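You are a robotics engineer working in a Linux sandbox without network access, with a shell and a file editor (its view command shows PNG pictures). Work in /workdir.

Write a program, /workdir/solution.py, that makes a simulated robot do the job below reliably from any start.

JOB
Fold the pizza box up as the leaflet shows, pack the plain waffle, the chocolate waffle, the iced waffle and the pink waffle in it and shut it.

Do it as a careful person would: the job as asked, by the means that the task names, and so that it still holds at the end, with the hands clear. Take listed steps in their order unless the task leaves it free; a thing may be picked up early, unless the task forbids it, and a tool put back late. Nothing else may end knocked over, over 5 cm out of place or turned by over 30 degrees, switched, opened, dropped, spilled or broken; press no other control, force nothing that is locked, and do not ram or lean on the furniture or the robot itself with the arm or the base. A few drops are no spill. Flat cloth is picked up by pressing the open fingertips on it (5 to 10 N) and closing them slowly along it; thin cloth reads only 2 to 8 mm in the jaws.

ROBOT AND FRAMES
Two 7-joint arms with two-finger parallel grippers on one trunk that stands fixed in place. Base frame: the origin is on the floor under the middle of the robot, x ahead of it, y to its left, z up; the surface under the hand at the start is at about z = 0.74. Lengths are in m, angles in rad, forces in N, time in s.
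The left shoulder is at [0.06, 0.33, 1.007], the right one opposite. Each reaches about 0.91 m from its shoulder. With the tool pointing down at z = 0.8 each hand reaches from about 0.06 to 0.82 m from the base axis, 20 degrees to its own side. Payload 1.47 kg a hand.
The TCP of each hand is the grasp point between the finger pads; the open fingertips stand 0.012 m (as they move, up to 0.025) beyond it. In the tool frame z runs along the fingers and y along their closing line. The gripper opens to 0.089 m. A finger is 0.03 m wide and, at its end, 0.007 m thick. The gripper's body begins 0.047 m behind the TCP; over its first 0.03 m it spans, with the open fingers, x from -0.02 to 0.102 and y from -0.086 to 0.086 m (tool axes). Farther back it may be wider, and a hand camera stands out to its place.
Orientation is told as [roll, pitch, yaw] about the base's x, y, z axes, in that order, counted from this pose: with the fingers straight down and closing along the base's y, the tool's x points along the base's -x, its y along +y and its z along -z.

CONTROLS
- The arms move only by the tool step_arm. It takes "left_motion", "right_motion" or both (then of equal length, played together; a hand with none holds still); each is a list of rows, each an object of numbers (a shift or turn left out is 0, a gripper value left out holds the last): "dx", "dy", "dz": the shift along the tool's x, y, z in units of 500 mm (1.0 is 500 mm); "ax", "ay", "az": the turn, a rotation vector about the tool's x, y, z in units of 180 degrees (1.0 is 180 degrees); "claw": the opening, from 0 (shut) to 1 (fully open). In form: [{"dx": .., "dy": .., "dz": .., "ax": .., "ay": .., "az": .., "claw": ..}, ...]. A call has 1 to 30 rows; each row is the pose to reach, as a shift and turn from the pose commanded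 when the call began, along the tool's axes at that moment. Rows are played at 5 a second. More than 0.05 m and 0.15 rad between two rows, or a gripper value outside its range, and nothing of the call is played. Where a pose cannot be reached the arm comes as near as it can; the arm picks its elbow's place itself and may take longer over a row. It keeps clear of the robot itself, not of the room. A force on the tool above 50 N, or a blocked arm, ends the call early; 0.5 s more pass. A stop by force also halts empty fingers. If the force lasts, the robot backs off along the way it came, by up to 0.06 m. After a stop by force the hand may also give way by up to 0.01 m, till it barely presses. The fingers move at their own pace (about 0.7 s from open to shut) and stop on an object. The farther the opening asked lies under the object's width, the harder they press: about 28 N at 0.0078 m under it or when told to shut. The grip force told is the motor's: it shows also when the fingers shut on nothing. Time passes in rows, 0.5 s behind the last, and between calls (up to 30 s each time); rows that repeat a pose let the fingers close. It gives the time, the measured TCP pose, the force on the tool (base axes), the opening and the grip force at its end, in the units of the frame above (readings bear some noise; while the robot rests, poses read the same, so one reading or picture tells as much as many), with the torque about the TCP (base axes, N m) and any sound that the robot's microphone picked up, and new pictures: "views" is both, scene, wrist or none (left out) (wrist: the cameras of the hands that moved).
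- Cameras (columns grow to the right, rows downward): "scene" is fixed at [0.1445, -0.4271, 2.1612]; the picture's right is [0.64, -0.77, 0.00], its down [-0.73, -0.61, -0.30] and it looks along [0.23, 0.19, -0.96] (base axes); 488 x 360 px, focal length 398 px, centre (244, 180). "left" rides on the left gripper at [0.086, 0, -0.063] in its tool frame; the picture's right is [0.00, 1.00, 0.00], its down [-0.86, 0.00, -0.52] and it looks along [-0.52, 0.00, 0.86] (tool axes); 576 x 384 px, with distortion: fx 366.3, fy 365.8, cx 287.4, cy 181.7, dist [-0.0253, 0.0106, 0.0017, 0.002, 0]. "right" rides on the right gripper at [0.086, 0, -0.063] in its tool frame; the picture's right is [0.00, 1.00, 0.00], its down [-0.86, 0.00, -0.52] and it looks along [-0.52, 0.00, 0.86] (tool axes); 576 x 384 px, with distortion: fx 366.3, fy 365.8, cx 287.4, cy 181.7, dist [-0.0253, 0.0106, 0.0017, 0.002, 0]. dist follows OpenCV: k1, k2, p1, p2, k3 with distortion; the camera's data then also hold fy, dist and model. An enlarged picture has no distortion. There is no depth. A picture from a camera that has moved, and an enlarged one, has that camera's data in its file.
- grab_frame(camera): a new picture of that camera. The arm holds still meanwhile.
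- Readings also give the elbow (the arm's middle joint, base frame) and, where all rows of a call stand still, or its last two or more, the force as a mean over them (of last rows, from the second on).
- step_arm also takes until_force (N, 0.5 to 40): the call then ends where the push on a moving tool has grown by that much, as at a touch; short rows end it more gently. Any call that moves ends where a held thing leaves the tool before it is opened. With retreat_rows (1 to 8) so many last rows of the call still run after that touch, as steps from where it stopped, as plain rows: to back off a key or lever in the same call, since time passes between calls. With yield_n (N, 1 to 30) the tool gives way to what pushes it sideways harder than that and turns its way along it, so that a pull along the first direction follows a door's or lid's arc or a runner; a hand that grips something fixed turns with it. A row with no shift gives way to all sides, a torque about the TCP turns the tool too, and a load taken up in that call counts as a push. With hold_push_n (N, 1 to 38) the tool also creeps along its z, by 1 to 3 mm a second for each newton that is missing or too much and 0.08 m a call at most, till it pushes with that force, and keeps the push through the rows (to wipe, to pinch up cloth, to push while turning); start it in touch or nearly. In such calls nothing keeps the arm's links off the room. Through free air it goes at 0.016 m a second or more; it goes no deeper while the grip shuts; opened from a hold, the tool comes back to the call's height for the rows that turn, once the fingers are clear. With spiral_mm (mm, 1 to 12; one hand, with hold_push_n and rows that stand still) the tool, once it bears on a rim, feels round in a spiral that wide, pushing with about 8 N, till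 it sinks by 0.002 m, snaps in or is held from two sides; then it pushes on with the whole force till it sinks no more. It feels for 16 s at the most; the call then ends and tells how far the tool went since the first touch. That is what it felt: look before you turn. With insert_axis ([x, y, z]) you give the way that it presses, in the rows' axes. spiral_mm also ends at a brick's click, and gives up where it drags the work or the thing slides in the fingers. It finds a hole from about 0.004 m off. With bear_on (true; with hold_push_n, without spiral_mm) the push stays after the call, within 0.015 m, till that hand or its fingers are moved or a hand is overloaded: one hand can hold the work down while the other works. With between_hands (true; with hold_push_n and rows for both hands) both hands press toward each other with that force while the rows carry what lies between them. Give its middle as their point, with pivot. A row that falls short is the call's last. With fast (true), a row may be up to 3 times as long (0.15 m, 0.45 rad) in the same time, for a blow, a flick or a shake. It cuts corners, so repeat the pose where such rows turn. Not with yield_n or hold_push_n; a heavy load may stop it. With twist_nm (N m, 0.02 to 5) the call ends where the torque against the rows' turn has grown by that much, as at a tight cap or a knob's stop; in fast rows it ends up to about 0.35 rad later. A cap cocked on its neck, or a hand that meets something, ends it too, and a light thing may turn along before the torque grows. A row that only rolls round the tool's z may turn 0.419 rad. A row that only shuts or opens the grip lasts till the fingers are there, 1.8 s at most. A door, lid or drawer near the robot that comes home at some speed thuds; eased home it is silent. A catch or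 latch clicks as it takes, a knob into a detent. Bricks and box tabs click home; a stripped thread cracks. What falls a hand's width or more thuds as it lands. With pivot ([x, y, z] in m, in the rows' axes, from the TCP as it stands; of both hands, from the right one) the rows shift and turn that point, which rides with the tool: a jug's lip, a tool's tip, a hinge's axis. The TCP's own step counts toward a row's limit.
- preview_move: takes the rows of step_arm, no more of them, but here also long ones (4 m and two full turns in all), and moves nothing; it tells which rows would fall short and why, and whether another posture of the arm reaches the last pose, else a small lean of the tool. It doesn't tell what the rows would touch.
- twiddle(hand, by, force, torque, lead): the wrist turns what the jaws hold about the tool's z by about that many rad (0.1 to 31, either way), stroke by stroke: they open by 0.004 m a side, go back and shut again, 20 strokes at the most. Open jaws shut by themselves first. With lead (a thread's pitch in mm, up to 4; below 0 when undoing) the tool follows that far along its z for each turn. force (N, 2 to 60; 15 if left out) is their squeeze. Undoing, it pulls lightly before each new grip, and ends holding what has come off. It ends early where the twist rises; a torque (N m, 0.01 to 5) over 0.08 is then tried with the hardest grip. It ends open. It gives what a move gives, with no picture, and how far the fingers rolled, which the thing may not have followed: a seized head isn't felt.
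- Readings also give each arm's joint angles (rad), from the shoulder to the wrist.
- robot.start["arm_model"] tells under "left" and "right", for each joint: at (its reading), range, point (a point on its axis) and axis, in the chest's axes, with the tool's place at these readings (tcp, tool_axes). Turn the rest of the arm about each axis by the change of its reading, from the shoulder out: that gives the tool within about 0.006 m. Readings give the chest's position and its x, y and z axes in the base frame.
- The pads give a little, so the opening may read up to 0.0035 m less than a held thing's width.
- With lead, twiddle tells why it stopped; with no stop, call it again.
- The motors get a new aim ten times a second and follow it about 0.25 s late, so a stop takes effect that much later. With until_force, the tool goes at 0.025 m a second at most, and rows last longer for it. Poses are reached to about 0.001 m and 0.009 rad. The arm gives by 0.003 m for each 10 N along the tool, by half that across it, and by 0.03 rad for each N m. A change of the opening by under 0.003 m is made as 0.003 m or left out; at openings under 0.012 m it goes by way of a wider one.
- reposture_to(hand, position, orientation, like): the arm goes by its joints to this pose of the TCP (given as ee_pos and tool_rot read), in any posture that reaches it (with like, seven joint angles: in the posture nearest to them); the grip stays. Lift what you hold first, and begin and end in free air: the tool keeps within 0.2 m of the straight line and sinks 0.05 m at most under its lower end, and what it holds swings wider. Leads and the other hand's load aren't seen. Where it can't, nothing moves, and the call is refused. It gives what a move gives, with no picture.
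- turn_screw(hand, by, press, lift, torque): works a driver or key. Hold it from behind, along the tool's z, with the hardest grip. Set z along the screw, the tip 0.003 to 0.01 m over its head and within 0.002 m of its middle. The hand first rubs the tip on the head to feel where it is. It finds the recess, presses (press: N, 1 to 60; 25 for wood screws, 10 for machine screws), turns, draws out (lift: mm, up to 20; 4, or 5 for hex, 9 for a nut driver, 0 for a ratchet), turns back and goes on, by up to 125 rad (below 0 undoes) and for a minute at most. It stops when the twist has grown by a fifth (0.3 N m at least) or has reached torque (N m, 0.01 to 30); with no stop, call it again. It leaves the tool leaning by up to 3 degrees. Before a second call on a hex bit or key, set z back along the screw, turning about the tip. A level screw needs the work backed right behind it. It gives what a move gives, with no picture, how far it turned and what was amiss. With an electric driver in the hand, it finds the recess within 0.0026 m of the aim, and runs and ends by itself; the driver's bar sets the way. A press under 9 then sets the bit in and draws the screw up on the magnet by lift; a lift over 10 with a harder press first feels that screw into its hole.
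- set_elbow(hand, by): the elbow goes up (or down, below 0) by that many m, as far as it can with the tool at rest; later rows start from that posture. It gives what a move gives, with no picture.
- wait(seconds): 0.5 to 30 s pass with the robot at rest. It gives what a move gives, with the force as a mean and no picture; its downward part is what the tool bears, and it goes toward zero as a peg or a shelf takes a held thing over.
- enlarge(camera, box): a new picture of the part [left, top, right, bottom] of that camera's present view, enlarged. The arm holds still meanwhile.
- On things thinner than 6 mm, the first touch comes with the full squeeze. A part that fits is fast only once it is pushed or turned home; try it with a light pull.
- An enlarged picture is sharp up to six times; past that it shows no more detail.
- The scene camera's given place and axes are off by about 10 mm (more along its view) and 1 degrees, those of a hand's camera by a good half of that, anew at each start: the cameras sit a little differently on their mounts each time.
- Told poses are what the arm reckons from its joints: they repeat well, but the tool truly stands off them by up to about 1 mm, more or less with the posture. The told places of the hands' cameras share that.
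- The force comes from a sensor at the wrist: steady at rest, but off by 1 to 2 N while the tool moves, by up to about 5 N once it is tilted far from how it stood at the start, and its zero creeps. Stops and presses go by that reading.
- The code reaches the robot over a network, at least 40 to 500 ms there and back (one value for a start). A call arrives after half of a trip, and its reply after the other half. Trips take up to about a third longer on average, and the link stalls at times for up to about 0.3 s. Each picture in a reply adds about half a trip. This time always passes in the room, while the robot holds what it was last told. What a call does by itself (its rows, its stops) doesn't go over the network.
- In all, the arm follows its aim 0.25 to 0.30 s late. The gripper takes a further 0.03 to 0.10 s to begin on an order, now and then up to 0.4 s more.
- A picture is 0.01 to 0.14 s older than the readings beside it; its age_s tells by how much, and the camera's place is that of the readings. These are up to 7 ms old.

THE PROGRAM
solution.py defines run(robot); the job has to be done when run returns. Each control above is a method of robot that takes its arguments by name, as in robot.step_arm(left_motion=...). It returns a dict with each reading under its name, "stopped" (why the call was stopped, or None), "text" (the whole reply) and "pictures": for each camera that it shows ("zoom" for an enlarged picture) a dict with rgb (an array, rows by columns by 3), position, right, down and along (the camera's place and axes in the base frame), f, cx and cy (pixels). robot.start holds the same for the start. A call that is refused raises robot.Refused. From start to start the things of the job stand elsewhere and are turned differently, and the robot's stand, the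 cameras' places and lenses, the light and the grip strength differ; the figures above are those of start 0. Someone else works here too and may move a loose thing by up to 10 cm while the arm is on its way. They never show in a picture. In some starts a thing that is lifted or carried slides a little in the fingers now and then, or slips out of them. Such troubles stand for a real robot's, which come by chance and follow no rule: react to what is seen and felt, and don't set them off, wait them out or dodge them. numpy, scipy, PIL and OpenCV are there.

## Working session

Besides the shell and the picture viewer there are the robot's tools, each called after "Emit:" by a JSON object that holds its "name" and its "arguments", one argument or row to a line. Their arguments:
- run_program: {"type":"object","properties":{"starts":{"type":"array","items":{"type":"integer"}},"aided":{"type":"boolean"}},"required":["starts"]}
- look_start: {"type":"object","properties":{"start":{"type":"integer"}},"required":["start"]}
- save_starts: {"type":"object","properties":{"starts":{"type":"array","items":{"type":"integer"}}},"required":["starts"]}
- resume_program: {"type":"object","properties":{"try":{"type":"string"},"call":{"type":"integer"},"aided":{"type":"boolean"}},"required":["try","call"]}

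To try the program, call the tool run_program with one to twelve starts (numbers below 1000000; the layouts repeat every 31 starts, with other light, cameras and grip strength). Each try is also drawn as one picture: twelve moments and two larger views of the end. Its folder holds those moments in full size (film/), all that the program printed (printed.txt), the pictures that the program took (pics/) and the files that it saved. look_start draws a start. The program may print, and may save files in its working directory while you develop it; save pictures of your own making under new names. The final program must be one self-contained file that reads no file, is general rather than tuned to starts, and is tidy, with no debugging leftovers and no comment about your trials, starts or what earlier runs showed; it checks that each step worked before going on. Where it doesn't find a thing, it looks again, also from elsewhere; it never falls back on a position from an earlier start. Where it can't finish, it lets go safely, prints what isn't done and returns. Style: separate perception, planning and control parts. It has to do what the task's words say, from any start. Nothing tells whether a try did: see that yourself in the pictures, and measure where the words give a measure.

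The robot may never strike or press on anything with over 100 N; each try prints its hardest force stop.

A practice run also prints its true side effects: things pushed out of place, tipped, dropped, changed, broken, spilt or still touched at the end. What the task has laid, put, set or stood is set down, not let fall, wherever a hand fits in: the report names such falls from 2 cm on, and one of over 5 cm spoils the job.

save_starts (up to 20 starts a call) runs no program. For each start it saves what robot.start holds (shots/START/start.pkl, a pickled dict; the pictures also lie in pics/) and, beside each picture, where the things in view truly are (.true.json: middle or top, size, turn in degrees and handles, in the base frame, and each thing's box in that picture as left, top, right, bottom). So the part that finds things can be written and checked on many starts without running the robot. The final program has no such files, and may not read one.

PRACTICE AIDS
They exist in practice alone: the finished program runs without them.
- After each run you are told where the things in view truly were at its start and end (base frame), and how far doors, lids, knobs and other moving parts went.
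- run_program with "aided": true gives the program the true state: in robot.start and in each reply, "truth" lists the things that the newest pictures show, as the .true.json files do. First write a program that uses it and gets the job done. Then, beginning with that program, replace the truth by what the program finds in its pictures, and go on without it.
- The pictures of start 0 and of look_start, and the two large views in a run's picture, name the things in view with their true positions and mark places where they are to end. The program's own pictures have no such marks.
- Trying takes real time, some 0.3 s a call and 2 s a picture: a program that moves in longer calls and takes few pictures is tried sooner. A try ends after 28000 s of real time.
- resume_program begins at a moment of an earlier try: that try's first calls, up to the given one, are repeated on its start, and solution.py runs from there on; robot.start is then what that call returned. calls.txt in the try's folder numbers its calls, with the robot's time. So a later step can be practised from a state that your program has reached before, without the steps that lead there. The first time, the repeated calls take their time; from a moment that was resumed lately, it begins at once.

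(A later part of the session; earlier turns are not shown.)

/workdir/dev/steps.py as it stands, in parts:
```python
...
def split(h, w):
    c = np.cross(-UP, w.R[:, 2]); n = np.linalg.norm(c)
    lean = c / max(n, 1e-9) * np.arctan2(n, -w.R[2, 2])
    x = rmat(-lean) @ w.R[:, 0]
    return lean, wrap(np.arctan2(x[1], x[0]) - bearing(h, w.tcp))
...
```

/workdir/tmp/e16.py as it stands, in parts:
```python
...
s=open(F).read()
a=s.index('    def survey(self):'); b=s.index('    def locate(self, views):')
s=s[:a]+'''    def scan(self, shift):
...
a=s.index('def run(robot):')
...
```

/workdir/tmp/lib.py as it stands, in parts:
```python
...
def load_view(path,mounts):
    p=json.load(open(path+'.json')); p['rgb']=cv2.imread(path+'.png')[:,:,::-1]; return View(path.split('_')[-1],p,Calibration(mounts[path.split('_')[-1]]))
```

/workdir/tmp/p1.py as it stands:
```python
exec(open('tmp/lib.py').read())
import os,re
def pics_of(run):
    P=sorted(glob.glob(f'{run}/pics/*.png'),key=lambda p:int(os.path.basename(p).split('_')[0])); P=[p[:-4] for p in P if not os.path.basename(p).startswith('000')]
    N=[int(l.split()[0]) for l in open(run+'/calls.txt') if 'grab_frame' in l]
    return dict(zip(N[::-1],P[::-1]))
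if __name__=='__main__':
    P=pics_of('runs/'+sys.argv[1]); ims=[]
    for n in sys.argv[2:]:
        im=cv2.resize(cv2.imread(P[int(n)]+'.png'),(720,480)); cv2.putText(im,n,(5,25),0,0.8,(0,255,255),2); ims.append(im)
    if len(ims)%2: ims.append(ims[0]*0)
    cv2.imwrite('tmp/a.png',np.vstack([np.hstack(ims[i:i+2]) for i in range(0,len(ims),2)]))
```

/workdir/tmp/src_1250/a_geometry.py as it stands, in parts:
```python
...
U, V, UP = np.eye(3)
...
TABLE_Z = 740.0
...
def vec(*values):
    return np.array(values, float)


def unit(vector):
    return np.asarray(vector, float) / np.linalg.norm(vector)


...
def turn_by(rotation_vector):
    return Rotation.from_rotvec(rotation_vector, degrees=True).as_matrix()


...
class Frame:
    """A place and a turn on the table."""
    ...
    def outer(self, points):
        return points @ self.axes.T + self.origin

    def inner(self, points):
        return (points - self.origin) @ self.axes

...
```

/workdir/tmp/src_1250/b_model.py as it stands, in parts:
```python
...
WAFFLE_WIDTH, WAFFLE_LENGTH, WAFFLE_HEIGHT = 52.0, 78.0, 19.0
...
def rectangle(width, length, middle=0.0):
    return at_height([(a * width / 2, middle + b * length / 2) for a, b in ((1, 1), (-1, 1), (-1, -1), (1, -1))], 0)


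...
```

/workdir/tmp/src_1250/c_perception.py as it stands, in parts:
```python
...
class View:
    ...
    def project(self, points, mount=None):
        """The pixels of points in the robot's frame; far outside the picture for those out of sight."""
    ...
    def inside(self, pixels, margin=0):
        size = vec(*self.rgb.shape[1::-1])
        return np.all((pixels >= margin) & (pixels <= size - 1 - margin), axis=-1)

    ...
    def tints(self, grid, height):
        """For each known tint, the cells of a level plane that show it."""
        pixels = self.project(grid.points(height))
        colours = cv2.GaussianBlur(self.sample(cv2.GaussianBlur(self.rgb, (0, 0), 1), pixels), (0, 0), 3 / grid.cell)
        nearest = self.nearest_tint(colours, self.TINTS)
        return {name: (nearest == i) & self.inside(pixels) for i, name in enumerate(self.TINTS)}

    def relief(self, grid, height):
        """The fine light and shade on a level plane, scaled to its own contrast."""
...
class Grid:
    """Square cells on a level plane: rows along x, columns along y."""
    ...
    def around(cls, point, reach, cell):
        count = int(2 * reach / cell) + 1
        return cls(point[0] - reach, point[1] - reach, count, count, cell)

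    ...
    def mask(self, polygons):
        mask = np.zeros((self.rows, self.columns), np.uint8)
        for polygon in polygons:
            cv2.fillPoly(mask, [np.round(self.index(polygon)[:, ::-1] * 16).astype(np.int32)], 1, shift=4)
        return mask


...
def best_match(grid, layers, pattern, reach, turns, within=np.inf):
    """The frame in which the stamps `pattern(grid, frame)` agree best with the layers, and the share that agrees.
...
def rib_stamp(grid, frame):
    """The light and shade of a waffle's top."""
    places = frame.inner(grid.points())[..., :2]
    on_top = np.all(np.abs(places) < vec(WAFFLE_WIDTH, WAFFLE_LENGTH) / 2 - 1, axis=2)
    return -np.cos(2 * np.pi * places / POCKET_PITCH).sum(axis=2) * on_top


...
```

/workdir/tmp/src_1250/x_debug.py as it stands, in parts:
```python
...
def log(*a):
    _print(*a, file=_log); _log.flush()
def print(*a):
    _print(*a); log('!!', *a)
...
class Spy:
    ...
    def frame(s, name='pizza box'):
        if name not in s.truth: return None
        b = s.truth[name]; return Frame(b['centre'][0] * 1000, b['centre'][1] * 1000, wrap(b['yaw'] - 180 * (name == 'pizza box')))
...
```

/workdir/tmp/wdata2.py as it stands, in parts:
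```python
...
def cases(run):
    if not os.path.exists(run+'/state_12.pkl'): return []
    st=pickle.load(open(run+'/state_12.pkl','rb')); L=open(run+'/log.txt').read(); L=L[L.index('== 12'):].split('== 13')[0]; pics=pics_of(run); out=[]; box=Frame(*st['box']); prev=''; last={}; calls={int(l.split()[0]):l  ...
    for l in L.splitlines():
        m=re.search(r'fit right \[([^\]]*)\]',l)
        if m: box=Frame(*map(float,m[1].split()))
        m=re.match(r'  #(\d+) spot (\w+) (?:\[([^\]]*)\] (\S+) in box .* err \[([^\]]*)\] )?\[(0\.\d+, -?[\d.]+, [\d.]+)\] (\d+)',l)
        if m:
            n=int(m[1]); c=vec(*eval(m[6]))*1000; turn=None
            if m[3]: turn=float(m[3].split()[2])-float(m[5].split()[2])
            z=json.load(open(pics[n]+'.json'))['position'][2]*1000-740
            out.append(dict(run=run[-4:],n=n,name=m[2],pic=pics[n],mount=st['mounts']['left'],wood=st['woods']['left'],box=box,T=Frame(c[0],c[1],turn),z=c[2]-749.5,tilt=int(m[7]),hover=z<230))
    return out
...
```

```bash
cd /workdir; grep -H "leant" runs/08[56]_start*/log.txt runs/096*/log.txt runs/101*/log.txt | cut -c1-150; cat > tmp/oa.py <<'EOF'
import glob,re,sys
for f in sorted(sum((glob.glob(f'runs/{b}*_start*/log.txt') for b in sys.argv[1:]),[])):
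    st=None; out={}
    J={l.split()[0]:l for l in open(f.replace('log','joints'))}
    box=None
    for l in open(f):
        m=re.match(r'== (\d+)',l)
        if m: st=m[1]
        m=re.search(r'fit \S+ (\[[^\]]*\])',l)
        if m: box=m[1]
        if 'other arm' in l:
            n=re.search(r'#(\d+)',l)[1]; h=re.search(r'(left|right) hand',l)[1]; s=re.search(r'short by (\S+) m',l)
            k=(st,h)
            if k not in out: out[k]=[n,box,re.findall(r'\| (\[[^\]]*\])',J[n]),[]]
            out[k][3].append(s[1] if s else 'blk')
    for k,v in out.items(): print(f[5:18],k,*v)
EOF
python3 tmp/oa.py 085 086 096 101 | cut -c1-200
```

```text
runs/101_start1181/log.txt:   #146 note: the left wrist leant on something, up to 10 N
085_start1086 ('3', 'left') 134 [ 448.9 -283.2   20.7] ['[392, -265, 1024]', '[476, -354, 836]'] ['0.012', '0.015', '0.013', '0.013', '0.013']
085_start1111 ('3', 'left') 127 [ 488.6 -240.8   27.7] ['[431, -216, 1025]', '[524, -308, 835]'] ['0.011', '0.011', '0.011', '0.011', '0.036', '0.037']
085_start1112 ('3', 'left') 134 [ 448.  -280.1   21. ] ['[387, -255, 1022]', '[475, -351, 835]'] ['0.021', '0.017', '0.019', '0.019', '0.016', '0.016']
086_start1119 ('3', 'left') 133 [ 504.7 -240.7   34.6] ['[438, -230, 1022]', '[548, -303, 836]'] ['0.019', '0.026', '0.022', '0.023']
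086_start1122 ('3', 'left') 133 [ 505.2 -262.3   34.7] ['[460, -158, 1035]', '[549, -325, 835]'] ['0.018', '0.039', '0.017', '0.04', '0.016', '0.034']
086_start1122 ('4', 'left') 156 [ 504.9 -261.4   34.7] ['[495, -204, 955]', '[549, -325, 850]'] ['0.033', '0.011', '0.01', '0.009', '0.01', '0.01']
096_start1147 ('3', 'left') 114 [ 496.7 -220.7   13.9] ['[479, -160, 1034]', '[516, -295, 835]'] ['0.029', '0.031', '0.027', '0.032']
096_start1147 ('4', 'left') 136 [ 495.6 -220.4   14.2] ['[459, -186, 1026]', '[515, -298, 850]'] ['0.037', '0.034', '0.03', '0.029', '0.01', '0.01']Traceback (most recent call last):
  File "/workdir/tmp/oa.py", line 12, in <module>
    n=re.search(r'#(\d+)',l)[1]; h=re.search(r'(left|right) hand',l)[1]; s=re.search(r'short by (\S+) m',l)
      ~~~~~~~~~~~~~~~~~~~~~~^^^
TypeError: 'NoneType' object is not subscriptable
```

```bash
cd /workdir; sed -i "s/if 'other arm' in l:/if 'other arm' in l and '#' in l:/" tmp/oa.py; python3 tmp/oa.py 096 101 | cut -c1-200; grep -n "leant" -r runs/*/log.txt | wc -l;  grep "leant" runs/*/log.txt | cut -c1-140 | tail; grep -h "other arm" -B1 -A1 runs/096_start1173/log.txt | cut -c1-170 | head -20
```

```text
096_start1147 ('3', 'left') 114 [ 496.7 -220.7   13.9] ['[479, -160, 1034]', '[516, -295, 835]'] ['0.029', '0.031', '0.027', '0.032']
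096_start1147 ('4', 'left') 136 [ 495.6 -220.4   14.2] ['[459, -186, 1026]', '[515, -298, 850]'] ['0.037', '0.034', '0.03', '0.029', '0.01', '0.01']
096_start1173 ('3', 'left') 133 [ 489.9 -241.9   28.1] ['[438, -199, 1027]', '[526, -308, 836]'] ['0.03', '0.029', '0.03', '0.03', '0.009', '0.009']
096_start1173 ('4', 'left') 156 [ 490.5 -242.4   27.9] ['[424, -190, 1019]', '[527, -311, 849]'] ['0.016', 'blk', '0.016', '0.017', '0.016', '0.016', '0.019', '0.02']
101_start1181 ('3', 'left') 130 [ 505.2 -239.5   34.7] ['[445, -240, 1022]', '[549, -302, 836]'] ['0.006', '0.006', '0.008', '0.006', 'blk', '0.012', '0.012', '0.012', '0.012']
101_start1184 ('3', 'left') 120 [ 520.8 -279.8   28.2] ['[451, -216, 1026]', '[556, -347, 836]'] ['0.026', '0.025', '0.024', '0.023', '0.008', '0.007']
101_start1184 ('4', 'left') 153 [ 518.9 -219.9   35. ] ['[459, -198, 1023]', '[564, -286, 834]'] ['0.018', '0.017', '0.014', '0.014', '0.005', '0.004']
101_start1204 ('3', 'left') 127 [ 489.9 -241.    28. ] ['[430, -216, 1024]', '[526, -307, 835]'] ['0.009', '0.01', '0.011', '0.011', '0.007', '0.007']
101_start1204 ('4', 'left') 150 [ 489.6 -240.4   28. ] ['[441, -246, 1023]', '[527, -311, 834]'] ['0.012', '0.011', '0.012', '0.012']
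4
runs/023_start21/log.txt:  note: ['the left wrist leant on something, up to 16 N']
runs/029_start21/log.txt:  note: ['the left wrist leant on something, up to 12 N', 'stopped in row 5 (left hand): the force on the tool pass
runs/046_start21/log.txt:  note: ['right hand out of reach, approached as far as the arm can: row 4 (row 4: the arm would meet the other arm
runs/101_start1181/log.txt:   #146 note: the left wrist leant on something, up to 10 N
  #132 fit right [ 489.9 -241.9   28.1] agr 0.67 err [ 0.8 -0.3  0.1]
   #133 note: left hand out of reach, approached as far as the arm can: row 19 (row 19: the arm would meet the other arm; short by 0.03 m and 0.052 rad)
   #134 note: left hand out of reach, approached as far as the arm can: row 2 (row 2: the arm would meet the other arm; short by 0.029 m and 0.052 rad)
   #136 note: left hand out of reach, approached as far as the arm can: row 19 (row 19: the arm would meet the other arm; short by 0.03 m and 0.052 rad)
   #137 note: left hand out of reach, approached as far as the arm can: row 2 (row 2: the arm would meet the other arm; short by 0.03 m and 0.052 rad)
  #138 fit left [ 490.5 -242.2   28. ] agr 0.64 err [ 1.2 -0.9 -0. ]
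--
  play far front ear form 0 margin [15.2]
   #153 note: left hand out of reach, approached as far as the arm can: row 7 (row 7: the arm would meet the other arm; short by 0.009 m and 0.017 rad)
   #154 note: left hand out of reach, approached as far as the arm can: row 2 (row 2: the arm would meet the other arm; short by 0.009 m and 0.017 rad)
  #155 fit left [ 490.5 -242.4   27.9] agr 0.57 err [ 1.1 -1.1 -0.1]
--
== 4 call 155 t=374 nF=55 fB=-40 nB=-40
   #156 note: left hand out of reach, approached as far as the arm can: row 2 (row 2: the arm would meet the other arm; short by 0.016 m and 0.07 rad)
   #157 note: left hand out of reach, approached as far as the arm can: row 4 (row 4: the arm is stretched; short by 0.01 m and 0.0 rad)
   #157 note: stopped in row 4 (left hand): the arm was blocked (arm near the other arm); the commanded pose is now the measured one
!! trying again: a move was stopped in row 4 (left hand): the arm was blocked (arm near the other arm); the commanded pose is now the measured one
  #162 fit right [ 489.7 -242.6   28.1] agr 0.71 err [ 0.3 -0.9  0.1]
   #163 note: left hand out of reach, approached as far as the arm can: row 19 (row 19: the arm would meet the other arm; short by 0.016 m and 0.035 rad)
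   #164 note: left hand out of reach, approached as far as the arm can: row 2 (row 2: the arm would meet the other arm; short by 0.017 m and 0.035 rad)
```

```bash
cd /workdir; cat tmp/lib.py; python3 - <<'EOF'
import glob,re
for f in sorted(glob.glob('runs/*/log.txt')):
    T=set(re.findall(r'spot (\w+) .*(\[[\d., -]+\]) (\d+)\n',open(f).read()))
    T=sorted(t for t in T if int(t[2])>8)
    if T: print(f,T[:4])
EOF
ls tmp/*.py | tr '\n' ' '
```

```text
import pickle,glob,json,time,sys
for f in sorted(glob.glob('/workdir/src/[a-f]_*.py')): exec(compile(open(f).read(),f,'exec'))
np.set_printoptions(precision=2,suppress=True,linewidth=200)
def draw(view,s,scale=2,search=3):
    im=cv2.resize(view.rgb[:,:,::-1].astype('u1'),None,fx=scale,fy=scale,interpolation=cv2.INTER_CUBIC)
    for p in faces(s.folds): cv2.polylines(im,[np.round(((view.project(s.frame.outer(p))+.5)*scale-.5)*16).astype('i4')],True,(255,120,0),1,cv2.LINE_AA,4)
    r=Rim(view,s.frame,s.folds,search)
    for t in r.targets: cv2.circle(im,tuple(np.round((t+.5)*scale-.5).astype(int)),1,(0,255,0),-1)
    return im
def load_view(path,mounts):
    p=json.load(open(path+'.json')); p['rgb']=cv2.imread(path+'.png')[:,:,::-1]; return View(path.split('_')[-1],p,Calibration(mounts[path.split('_')[-1]]))
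runs/074_start9/log.txt [('pink', '[0.484, 0.015, 0.762]', '15')]
runs/076_start1029/log.txt [('iced', '[0.566, -0.211, 0.775]', '40')]
runs/076_start1030/log.txt [('pink', '[0.509, 0.277, 0.756]', '15')]
runs/076_start1040/log.txt [('pink', '[0.419, -0.001, 0.775]', '39')]
runs/078_start1071/log.txt [('plain', '[0.483, -0.097, 0.774]', '37')]
runs/081_start1071/log.txt [('plain', '[0.482, -0.098, 0.774]', '37')]
runs/082_start1071/log.txt [('plain', '[0.482, -0.098, 0.774]', '37')]
runs/101_start1199/log.txt [('plain', '[0.563, 0.144, 0.777]', '39'), ('plain', '[0.566, 0.141, 0.778]', '40')]
tmp/bias.py tmp/col.py tmp/col2.py tmp/col3.py tmp/e1.py tmp/e10.py tmp/e11.py tmp/e12.py tmp/e13.py tmp/e14.py tmp/e15.py tmp/e16.py tmp/e17.py tmp/e18.py tmp/e2.py tmp/e3.py tmp/e4.py tmp/e5.py tmp/e6.py tmp/e7.py tmp/e8.py tmp/e9.py tmp/ed.py tmp/ends.py tmp/f1.py tmp/f2.py tmp/fitc.py tmp/fw.py tmp/g1.py tmp/g2.py tmp/g3.py tmp/g4.py tmp/g5.py tmp/geo.py tmp/hand.py tmp/k1.py tmp/k2.py tmp/k3.py tmp/k4.py tmp/k5.py tmp/k6.py tmp/lay.py tmp/lib.py tmp/line.py tmp/m15.py tmp/mont.py tmp/o2.py tmp/oa.py tmp/ortho.py tmp/p1.py tmp/plan1.py tmp/plan2.py tmp/plan3.py tmp/pr.py tmp/r1.py tmp/r2.py tmp/res.py tmp/res2.py tmp/sum.py tmp/t1.py tmp/t2.py tmp/t_block.py tmp/t_data.py tmp/t_ear.py tmp/t_pad.py tmp/t_tab.py tmp/t_tuck.py tmp/tile.py tmp/v1.py tmp/v2.py tmp/w1.py tmp/w10.py tmp/w11.py tmp/w12.py tmp/w13.py tmp/w14.py tmp/w15.py tmp/w16.py tmp/w17.py tmp/w18.py tmp/w19.py tmp/w2.py tmp/w20.py tmp/w21.py tmp/w22.py tmp/w23.py tmp/w3.py tmp/w4.py tmp/w5.py tmp/w6.py tmp/w7.py tmp/w8.py tmp/w9.py tmp/wdata.py tmp/wdata2.py 
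```

```bash
cd /workdir; cat > tmp/lean_data.py <<'EOF'
exec(open('tmp/p1.py').read().split("if __name__")[0])
import re
def cases(runs):
    out=[]
    for r in runs:
        P=pics_of('runs/'+r); L=open(f'runs/{r}/log.txt').read(); st=pickle.load(open(glob.glob(f"runs/{r}/state_12.pkl")[0],'rb'))
        box=None; C={}
        for l in L.splitlines():
            m=re.search(r'fit right \[([^\]]*)\]',l)
            if m: box=Frame(*map(float,m[1].split()))
            m=re.search(r'#(\d+) spot (\w+) .*(\[[\d., -]+\]) (\d+)$',l)
            if m and int(m[4])>8 and int(m[1]) in P: C.setdefault((m[2],tuple(eval(m[3])),int(m[4])),[]).append((int(m[1]),box))
        for (name,c,tilt),ns in C.items():
            views=[]; seen=[]
            for n,b in ns:
                v=load_view(P[n],st['mounts'])
                if not any(np.linalg.norm(v.told_place-s)<15 for s in seen) and v.inside(v.project(np.array(c)*1000),30): seen.append(v.told_place); v.n=n; views.append(v)
            out.append((r,name,np.array(c)*1000,tilt,ns[0][1],views))
    return out
RUNS=['076_start1029','076_start1030','076_start1040','078_start1071','101_start1199']
if __name__=='__main__':
    rows=[]
    for r,name,c,tilt,box,views in cases(RUNS):
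        print(r,name,c,tilt,box.inner(c),[(v.n,np.round(v.told_place-c).astype(int).tolist()) for v in views])
        ims=[]
        for v in views[:8]:
            p=v.project(c); im=cv2.getRectSubPix(v.rgb[:,:,::-1].astype('u1'),(170,170),tuple(map(float,p))); cv2.putText(im,str(v.n),(2,14),0,0.5,(0,255,255),1); ims.append(im)
        rows.append(np.hstack(ims+[np.zeros((170,170,3),'u1')]*(8-len(ims))))
    cv2.imwrite('tmp/a.png',np.vstack(rows))
EOF
python3 tmp/lean_data.py | cut -c1-330
```

```text
076_start1029 iced [ 566. -211.  775.] 40 [ 67.33 -38.67  35.  ] [(433, [48, -11, 147]), (440, [-41, 28, 296])]
076_start1030 pink [509. 277. 756.] 15 [  9.89 340.28  16.  ] [(389, [159, 56, 314]), (392, [80, -24, 145])]
076_start1040 pink [419.  -1. 775.] 39 [ 67.17 -38.03  35.  ] [(396, [62, 0, 128]), (403, [83, -106, 297]), (405, [267, 141, 297]), (407, [59, -90, 296]), (409, [176, 41, 297]), (411, [172, 81, 297])]
078_start1071 plain [483. -97. 774.] 37 [63.55 34.18 34.  ] [(504, [66, -9, 129]), (511, [22, -40, 296]), (517, [85, -24, 129]), (524, [42, -58, 296]), (541, [-30, -73, 297]), (545, [97, 0, 129]), (552, [55, -37, 297]), (665, [83, -7, 129])]
101_start1199 plain [566. 141. 778.] 40 [ 66.94 136.53  38.  ] [(311, [113, 139, 292]), (313, [93, 172, 292]), (315, [23, -197, 292]), (317, [58, -28, 293]), (324, [152, 174, 293]), (326, [64, 22, 293]), (334, [74, -27, 293]), (441, [94, 20, 293]), (445, [38, -63, 122]), (652, [76, 53, 117]), (659, [90, -30, 291])]
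101_start1199 plain [563. 144. 777.] 39 [ 70.11 139.6   37.  ] [(693, [108, -32, 294]), (695, [95, 169, 294]), (697, [22, -203, 293]), (699, [59, -31, 293]), (706, [154, 173, 294]), (710, [30, -69, 123]), (717, [94, -40, 294]), (723, [65, 19, 149]), (745, [93, 10, 293])]
```

View /workdir/tmp/a.png

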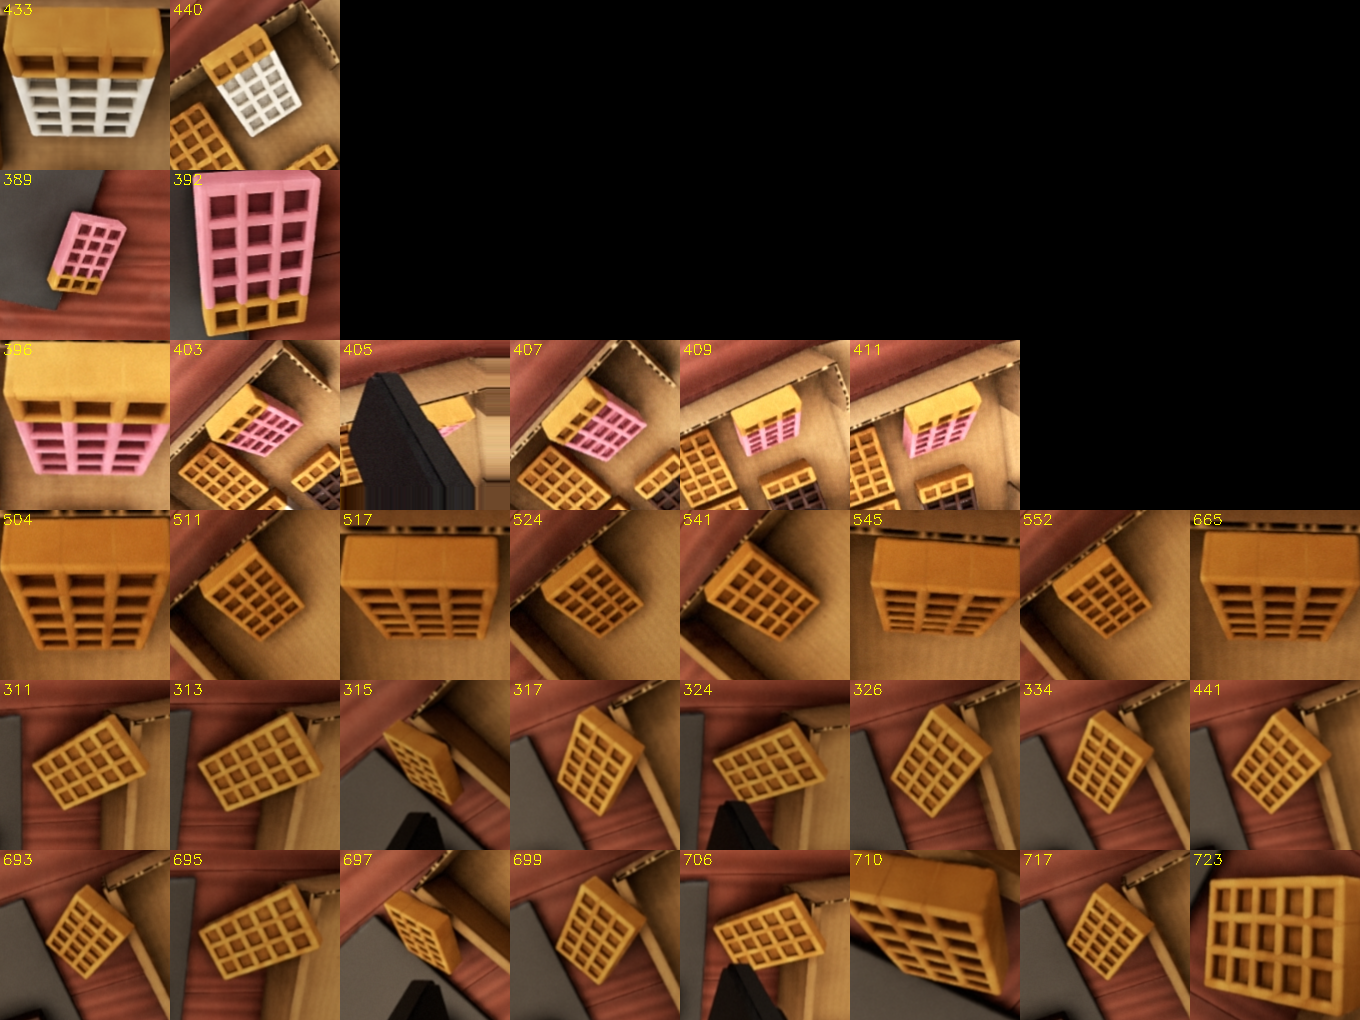

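```bash
cd /workdir; cat > tmp/lean1.py <<'EOF'
exec(open('tmp/lean_data.py').read().split("if __name__")[0])
from copy import copy
from scipy import optimize
def levelled(view,pivot,turn):
    v=copy(view); v.told_place=pivot+(view.told_place-pivot)@turn; v.told_axes=turn.T@view.told_axes; return v
def pattern(grid, frame):
    whole=grid.mask([frame.outer(rectangle(WAFFLE_WIDTH,WAFFLE_LENGTH))]).astype(float)
    return [whole, rib_stamp(grid, frame)]
import functools
pattern=functools.lru_cache(None)(pattern)
def sweep(views,name,near):
    grid=Grid.around(near,70,2.0); out=[]
    def trial(slope,height,turns):
        pivot=vec(*near[:2],TABLE_Z+height); turn=turn_by((*slope,0)); coat=0; ribs=0
        for view in views:
            lv=levelled(view,pivot,turn); w=max(unit(lv.told_place-pivot)[2]-0.3,0)
            if w:
                t=lv.tints(grid,height); own=t[name]|(t['board']|t['finger'])&(name=='chocolate')
                coat=coat+w*(own+0.5*t['plain']*(name!='plain')); ribs=ribs+w*lv.relief(grid,height)
        if np.isscalar(coat): return (-9,)
        f,s=best_match(grid,[coat,1.5*ribs],pattern,48,turns,within=30)
        return s,slope,height,f,pivot+turn@(f.outer(UP*(height-9.5))-pivot)
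    S=[vec(a,b) for a in range(-45,46,15) for b in range(-45,46,15) if np.hypot(a,b)<55]
    out=sorted((trial(s,h,range(0,180,6)) for s in S for h in (20,30,40,50,60)),key=lambda r:-r[0])
    top=out[:3]; b=out[0]
    fine=max((trial(b[1]+vec(a,c),b[2]+h,b[3].turn+np.arange(-6,7,2)) for a in (-10,-5,0,5,10) for c in (-10,-5,0,5,10) for h in (-6,-3,0,3,6)),key=lambda r:r[0])
    return top,fine
if __name__=='__main__':
  rng=np.random.default_rng(0)
  for r,name,c,tilt,box,views in cases(RUNS):
    far=[v for v in views if v.told_place[2]-c[2]>200 and v.n!=405]
    for vs in ([far[:4],far[-3:]] if len(far)>4 else [far if len(far)>1 else views]):
        t0=time.time(); top,f=sweep(vs,name,c+rng.normal(0,8,3))
        print(r,name,tilt,[v.n for v in vs],'%.1fs'%(time.time()-t0),'| fine s%.2f'%f[0],f[1],'tilt %.0f'%np.linalg.norm(f[1]),'turn',f[3].turn,'err',f[4]-c,'|',[(round(t[0],2),t[1].tolist(),t[2]) for t in top])
EOF
python3 tmp/lean1.py | cut -c1-260
```

```text
Traceback (most recent call last):
  File "/workdir/tmp/lean1.py", line 1, in <module>
    exec(open('tmp/lean_data.py').read().split("if __name__")[0])
    ~~~~^^^^^^^^^^^^^^^^^^^^^^^^^^^^^^^^^^^^^^^^^^^^^^^^^^^^^^^^^
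  File "<string>", line 1
    exec(open('tmp/p1.py').read().split("
                                        ^
SyntaxError: unterminated string literal (detected at line 1)
```

```bash
cd /workdir; sed -i '1s/.*/exec(open("tmp\/lean_data.py").read().rsplit("if __name__",1)[0])/' tmp/lean1.py; python3 tmp/lean1.py | cut -c1-260
```

```text
076_start1029 iced 40 [433, 440] 14.6s | fine s1.07 [-5. -5.] tilt 7 turn 74 err [ -4.14   0.09 -15.12] | [(np.float32(1.03), [0.0, 0.0], 30), (np.float32(1.0), [0.0, 15.0], 30), (np.float32(0.99), [0.0, -15.0], 30)]
076_start1030 pink 15 [389, 392] 12.4s | fine s1.46 [10.  5.] tilt 11 turn 74 err [-3.95 -0.7  -7.63] | [(np.float32(1.4), [15.0, 0.0], 20), (np.float32(1.35), [0.0, 15.0], 20), (np.float32(1.32), [15.0, 15.0], 20)]
076_start1040 pink 39 [403, 407, 409, 411] 17.3s | fine s1.60 [5. 0.] tilt 5 turn 0 err [ -9.57  28.33 -22.72] | [(np.float32(1.52), [0.0, 0.0], 20), (np.float32(1.42), [0.0, 15.0], 20), (np.float32(1.4), [15.0, 15.0], 30)]
078_start1071 plain 37 [511, 524, 541, 552] 18.1s | fine s2.88 [10.  5.] tilt 11 turn 0 err [3.03 0.71 9.16] | [(np.float32(2.81), [15.0, 0.0], 50), (np.float32(2.76), [0.0, 0.0], 50), (np.float32(2.75), [15.0, 0.0], 60)]
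101_start1199 plain 40 [311, 313, 315, 317] 16.8s | fine s2.32 [-10.  20.] tilt 22 turn 30 err [-12.25  -9.58 -25.17] | [(np.float32(2.29), [-15.0, 15.0], 30), (np.float32(2.26), [-15.0, 15.0], 40), (np.float32(2.26), [-15.0, 30.0], 40)]
101_start1199 plain 40 [334, 441, 659] 15.5s | fine s1.90 [-5. 15.] tilt 16 turn 38 err [ -0.59  -5.26 -13.21] | [(np.float32(1.86), [0.0, 15.0], 30), (np.float32(1.83), [0.0, 15.0], 40), (np.float32(1.83), [0.0, 15.0], 20)]
101_start1199 plain 39 [693, 695, 697, 699] 16.9s | fine s2.11 [-5.  5.] tilt 7 turn 38 err [ -1.49  -0.44 -12.38] | [(np.float32(2.04), [-15.0, 0.0], 30), (np.float32(2.01), [-15.0, 15.0], 30), (np.float32(2.0), [0.0, 0.0], 30)]
101_start1199 plain 39 [706, 717, 745] 15.3s | fine s1.98 [-35.  -5.] tilt 35 turn 38 err [ 0.06 -1.24  0.4 ] | [(np.float32(1.83), [-30.0, 0.0], 50), (np.float32(1.79), [-30.0, 15.0], 50), (np.float32(1.78), [-15.0, 15.0], 40)]
```

```bash
cd /workdir; python3 - <<'EOF'
s=open('tmp/lean1.py').read()
s=s.replace("coat=0; ribs=0","coat=0; ribs=0; W=0.1").replace("            if w:\n","            if w:\n                W+=w\n").replace("[coat,1.5*ribs]","[coat/W,3*ribs/W]")
open('tmp/lean1.py','w').write(s)
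EOF
python3 tmp/lean1.py | sed 's/np.float32//g' | cut -c1-260
```

```text
076_start1029 iced 40 [433, 440] 12.7s | fine s1.72 [-10. -40.] tilt 41 turn 76 err [ 1.18  0.9  -0.9 ] | [((1.4), [-15.0, -45.0], 50), ((1.38), [0.0, -45.0], 50), ((1.37), [-15.0, -45.0], 40)]
076_start1030 pink 15 [389, 392] 12.0s | fine s1.98 [15. -5.] tilt 16 turn 74 err [1.64 0.1  1.38] | [((1.86), [15.0, 0.0], 20), ((1.65), [15.0, 0.0], 30), ((1.58), [0.0, 0.0], 20)]
076_start1040 pink 39 [403, 407, 409, 411] 15.7s | fine s1.78 [  0. -40.] tilt 40 turn 90 err [-0.31 -0.42 -2.42] | [((1.28), [0.0, -45.0], 60), ((1.12), [0.0, -45.0], 50), ((1.08), [15.0, -45.0], 50)]
078_start1071 plain 37 [511, 524, 541, 552] 17.2s | fine s2.03 [ -5. -35.] tilt 35 turn 82 err [ 0.44  2.36 -2.97] | [((1.73), [0.0, -30.0], 30), ((1.69), [0.0, -45.0], 40), ((1.67), [0.0, -30.0], 40)]
101_start1199 plain 40 [311, 313, 315, 317] 15.8s | fine s2.00 [-40.  -5.] tilt 40 turn 40 err [ 0.33 -1.19  1.06] | [((1.84), [-45.0, 0.0], 50), ((1.61), [-30.0, -15.0], 40), ((1.6), [-45.0, 0.0], 60)]
101_start1199 plain 40 [334, 441, 659] 15.6s | fine s2.02 [-40.  -5.] tilt 40 turn 40 err [ 1.17 -2.62  5.82] | [((1.86), [-45.0, 0.0], 60), ((1.84), [-45.0, 0.0], 50), ((1.67), [-45.0, 0.0], 40)]
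101_start1199 plain 39 [693, 695, 697, 699] 17.0s | fine s1.98 [-40.  -5.] tilt 40 turn 38 err [-0.11 -2.47  2.29] | [((1.81), [-45.0, 0.0], 40), ((1.52), [-30.0, -15.0], 40), ((1.38), [-45.0, -15.0], 40)]
101_start1199 plain 39 [706, 717, 745] 15.7s | fine s1.99 [-40.  -5.] tilt 40 turn 38 err [-1.9  -2.63 -0.07] | [((1.71), [-45.0, 0.0], 50), ((1.61), [-45.0, 0.0], 60), ((1.56), [-30.0, -15.0], 50)]
```

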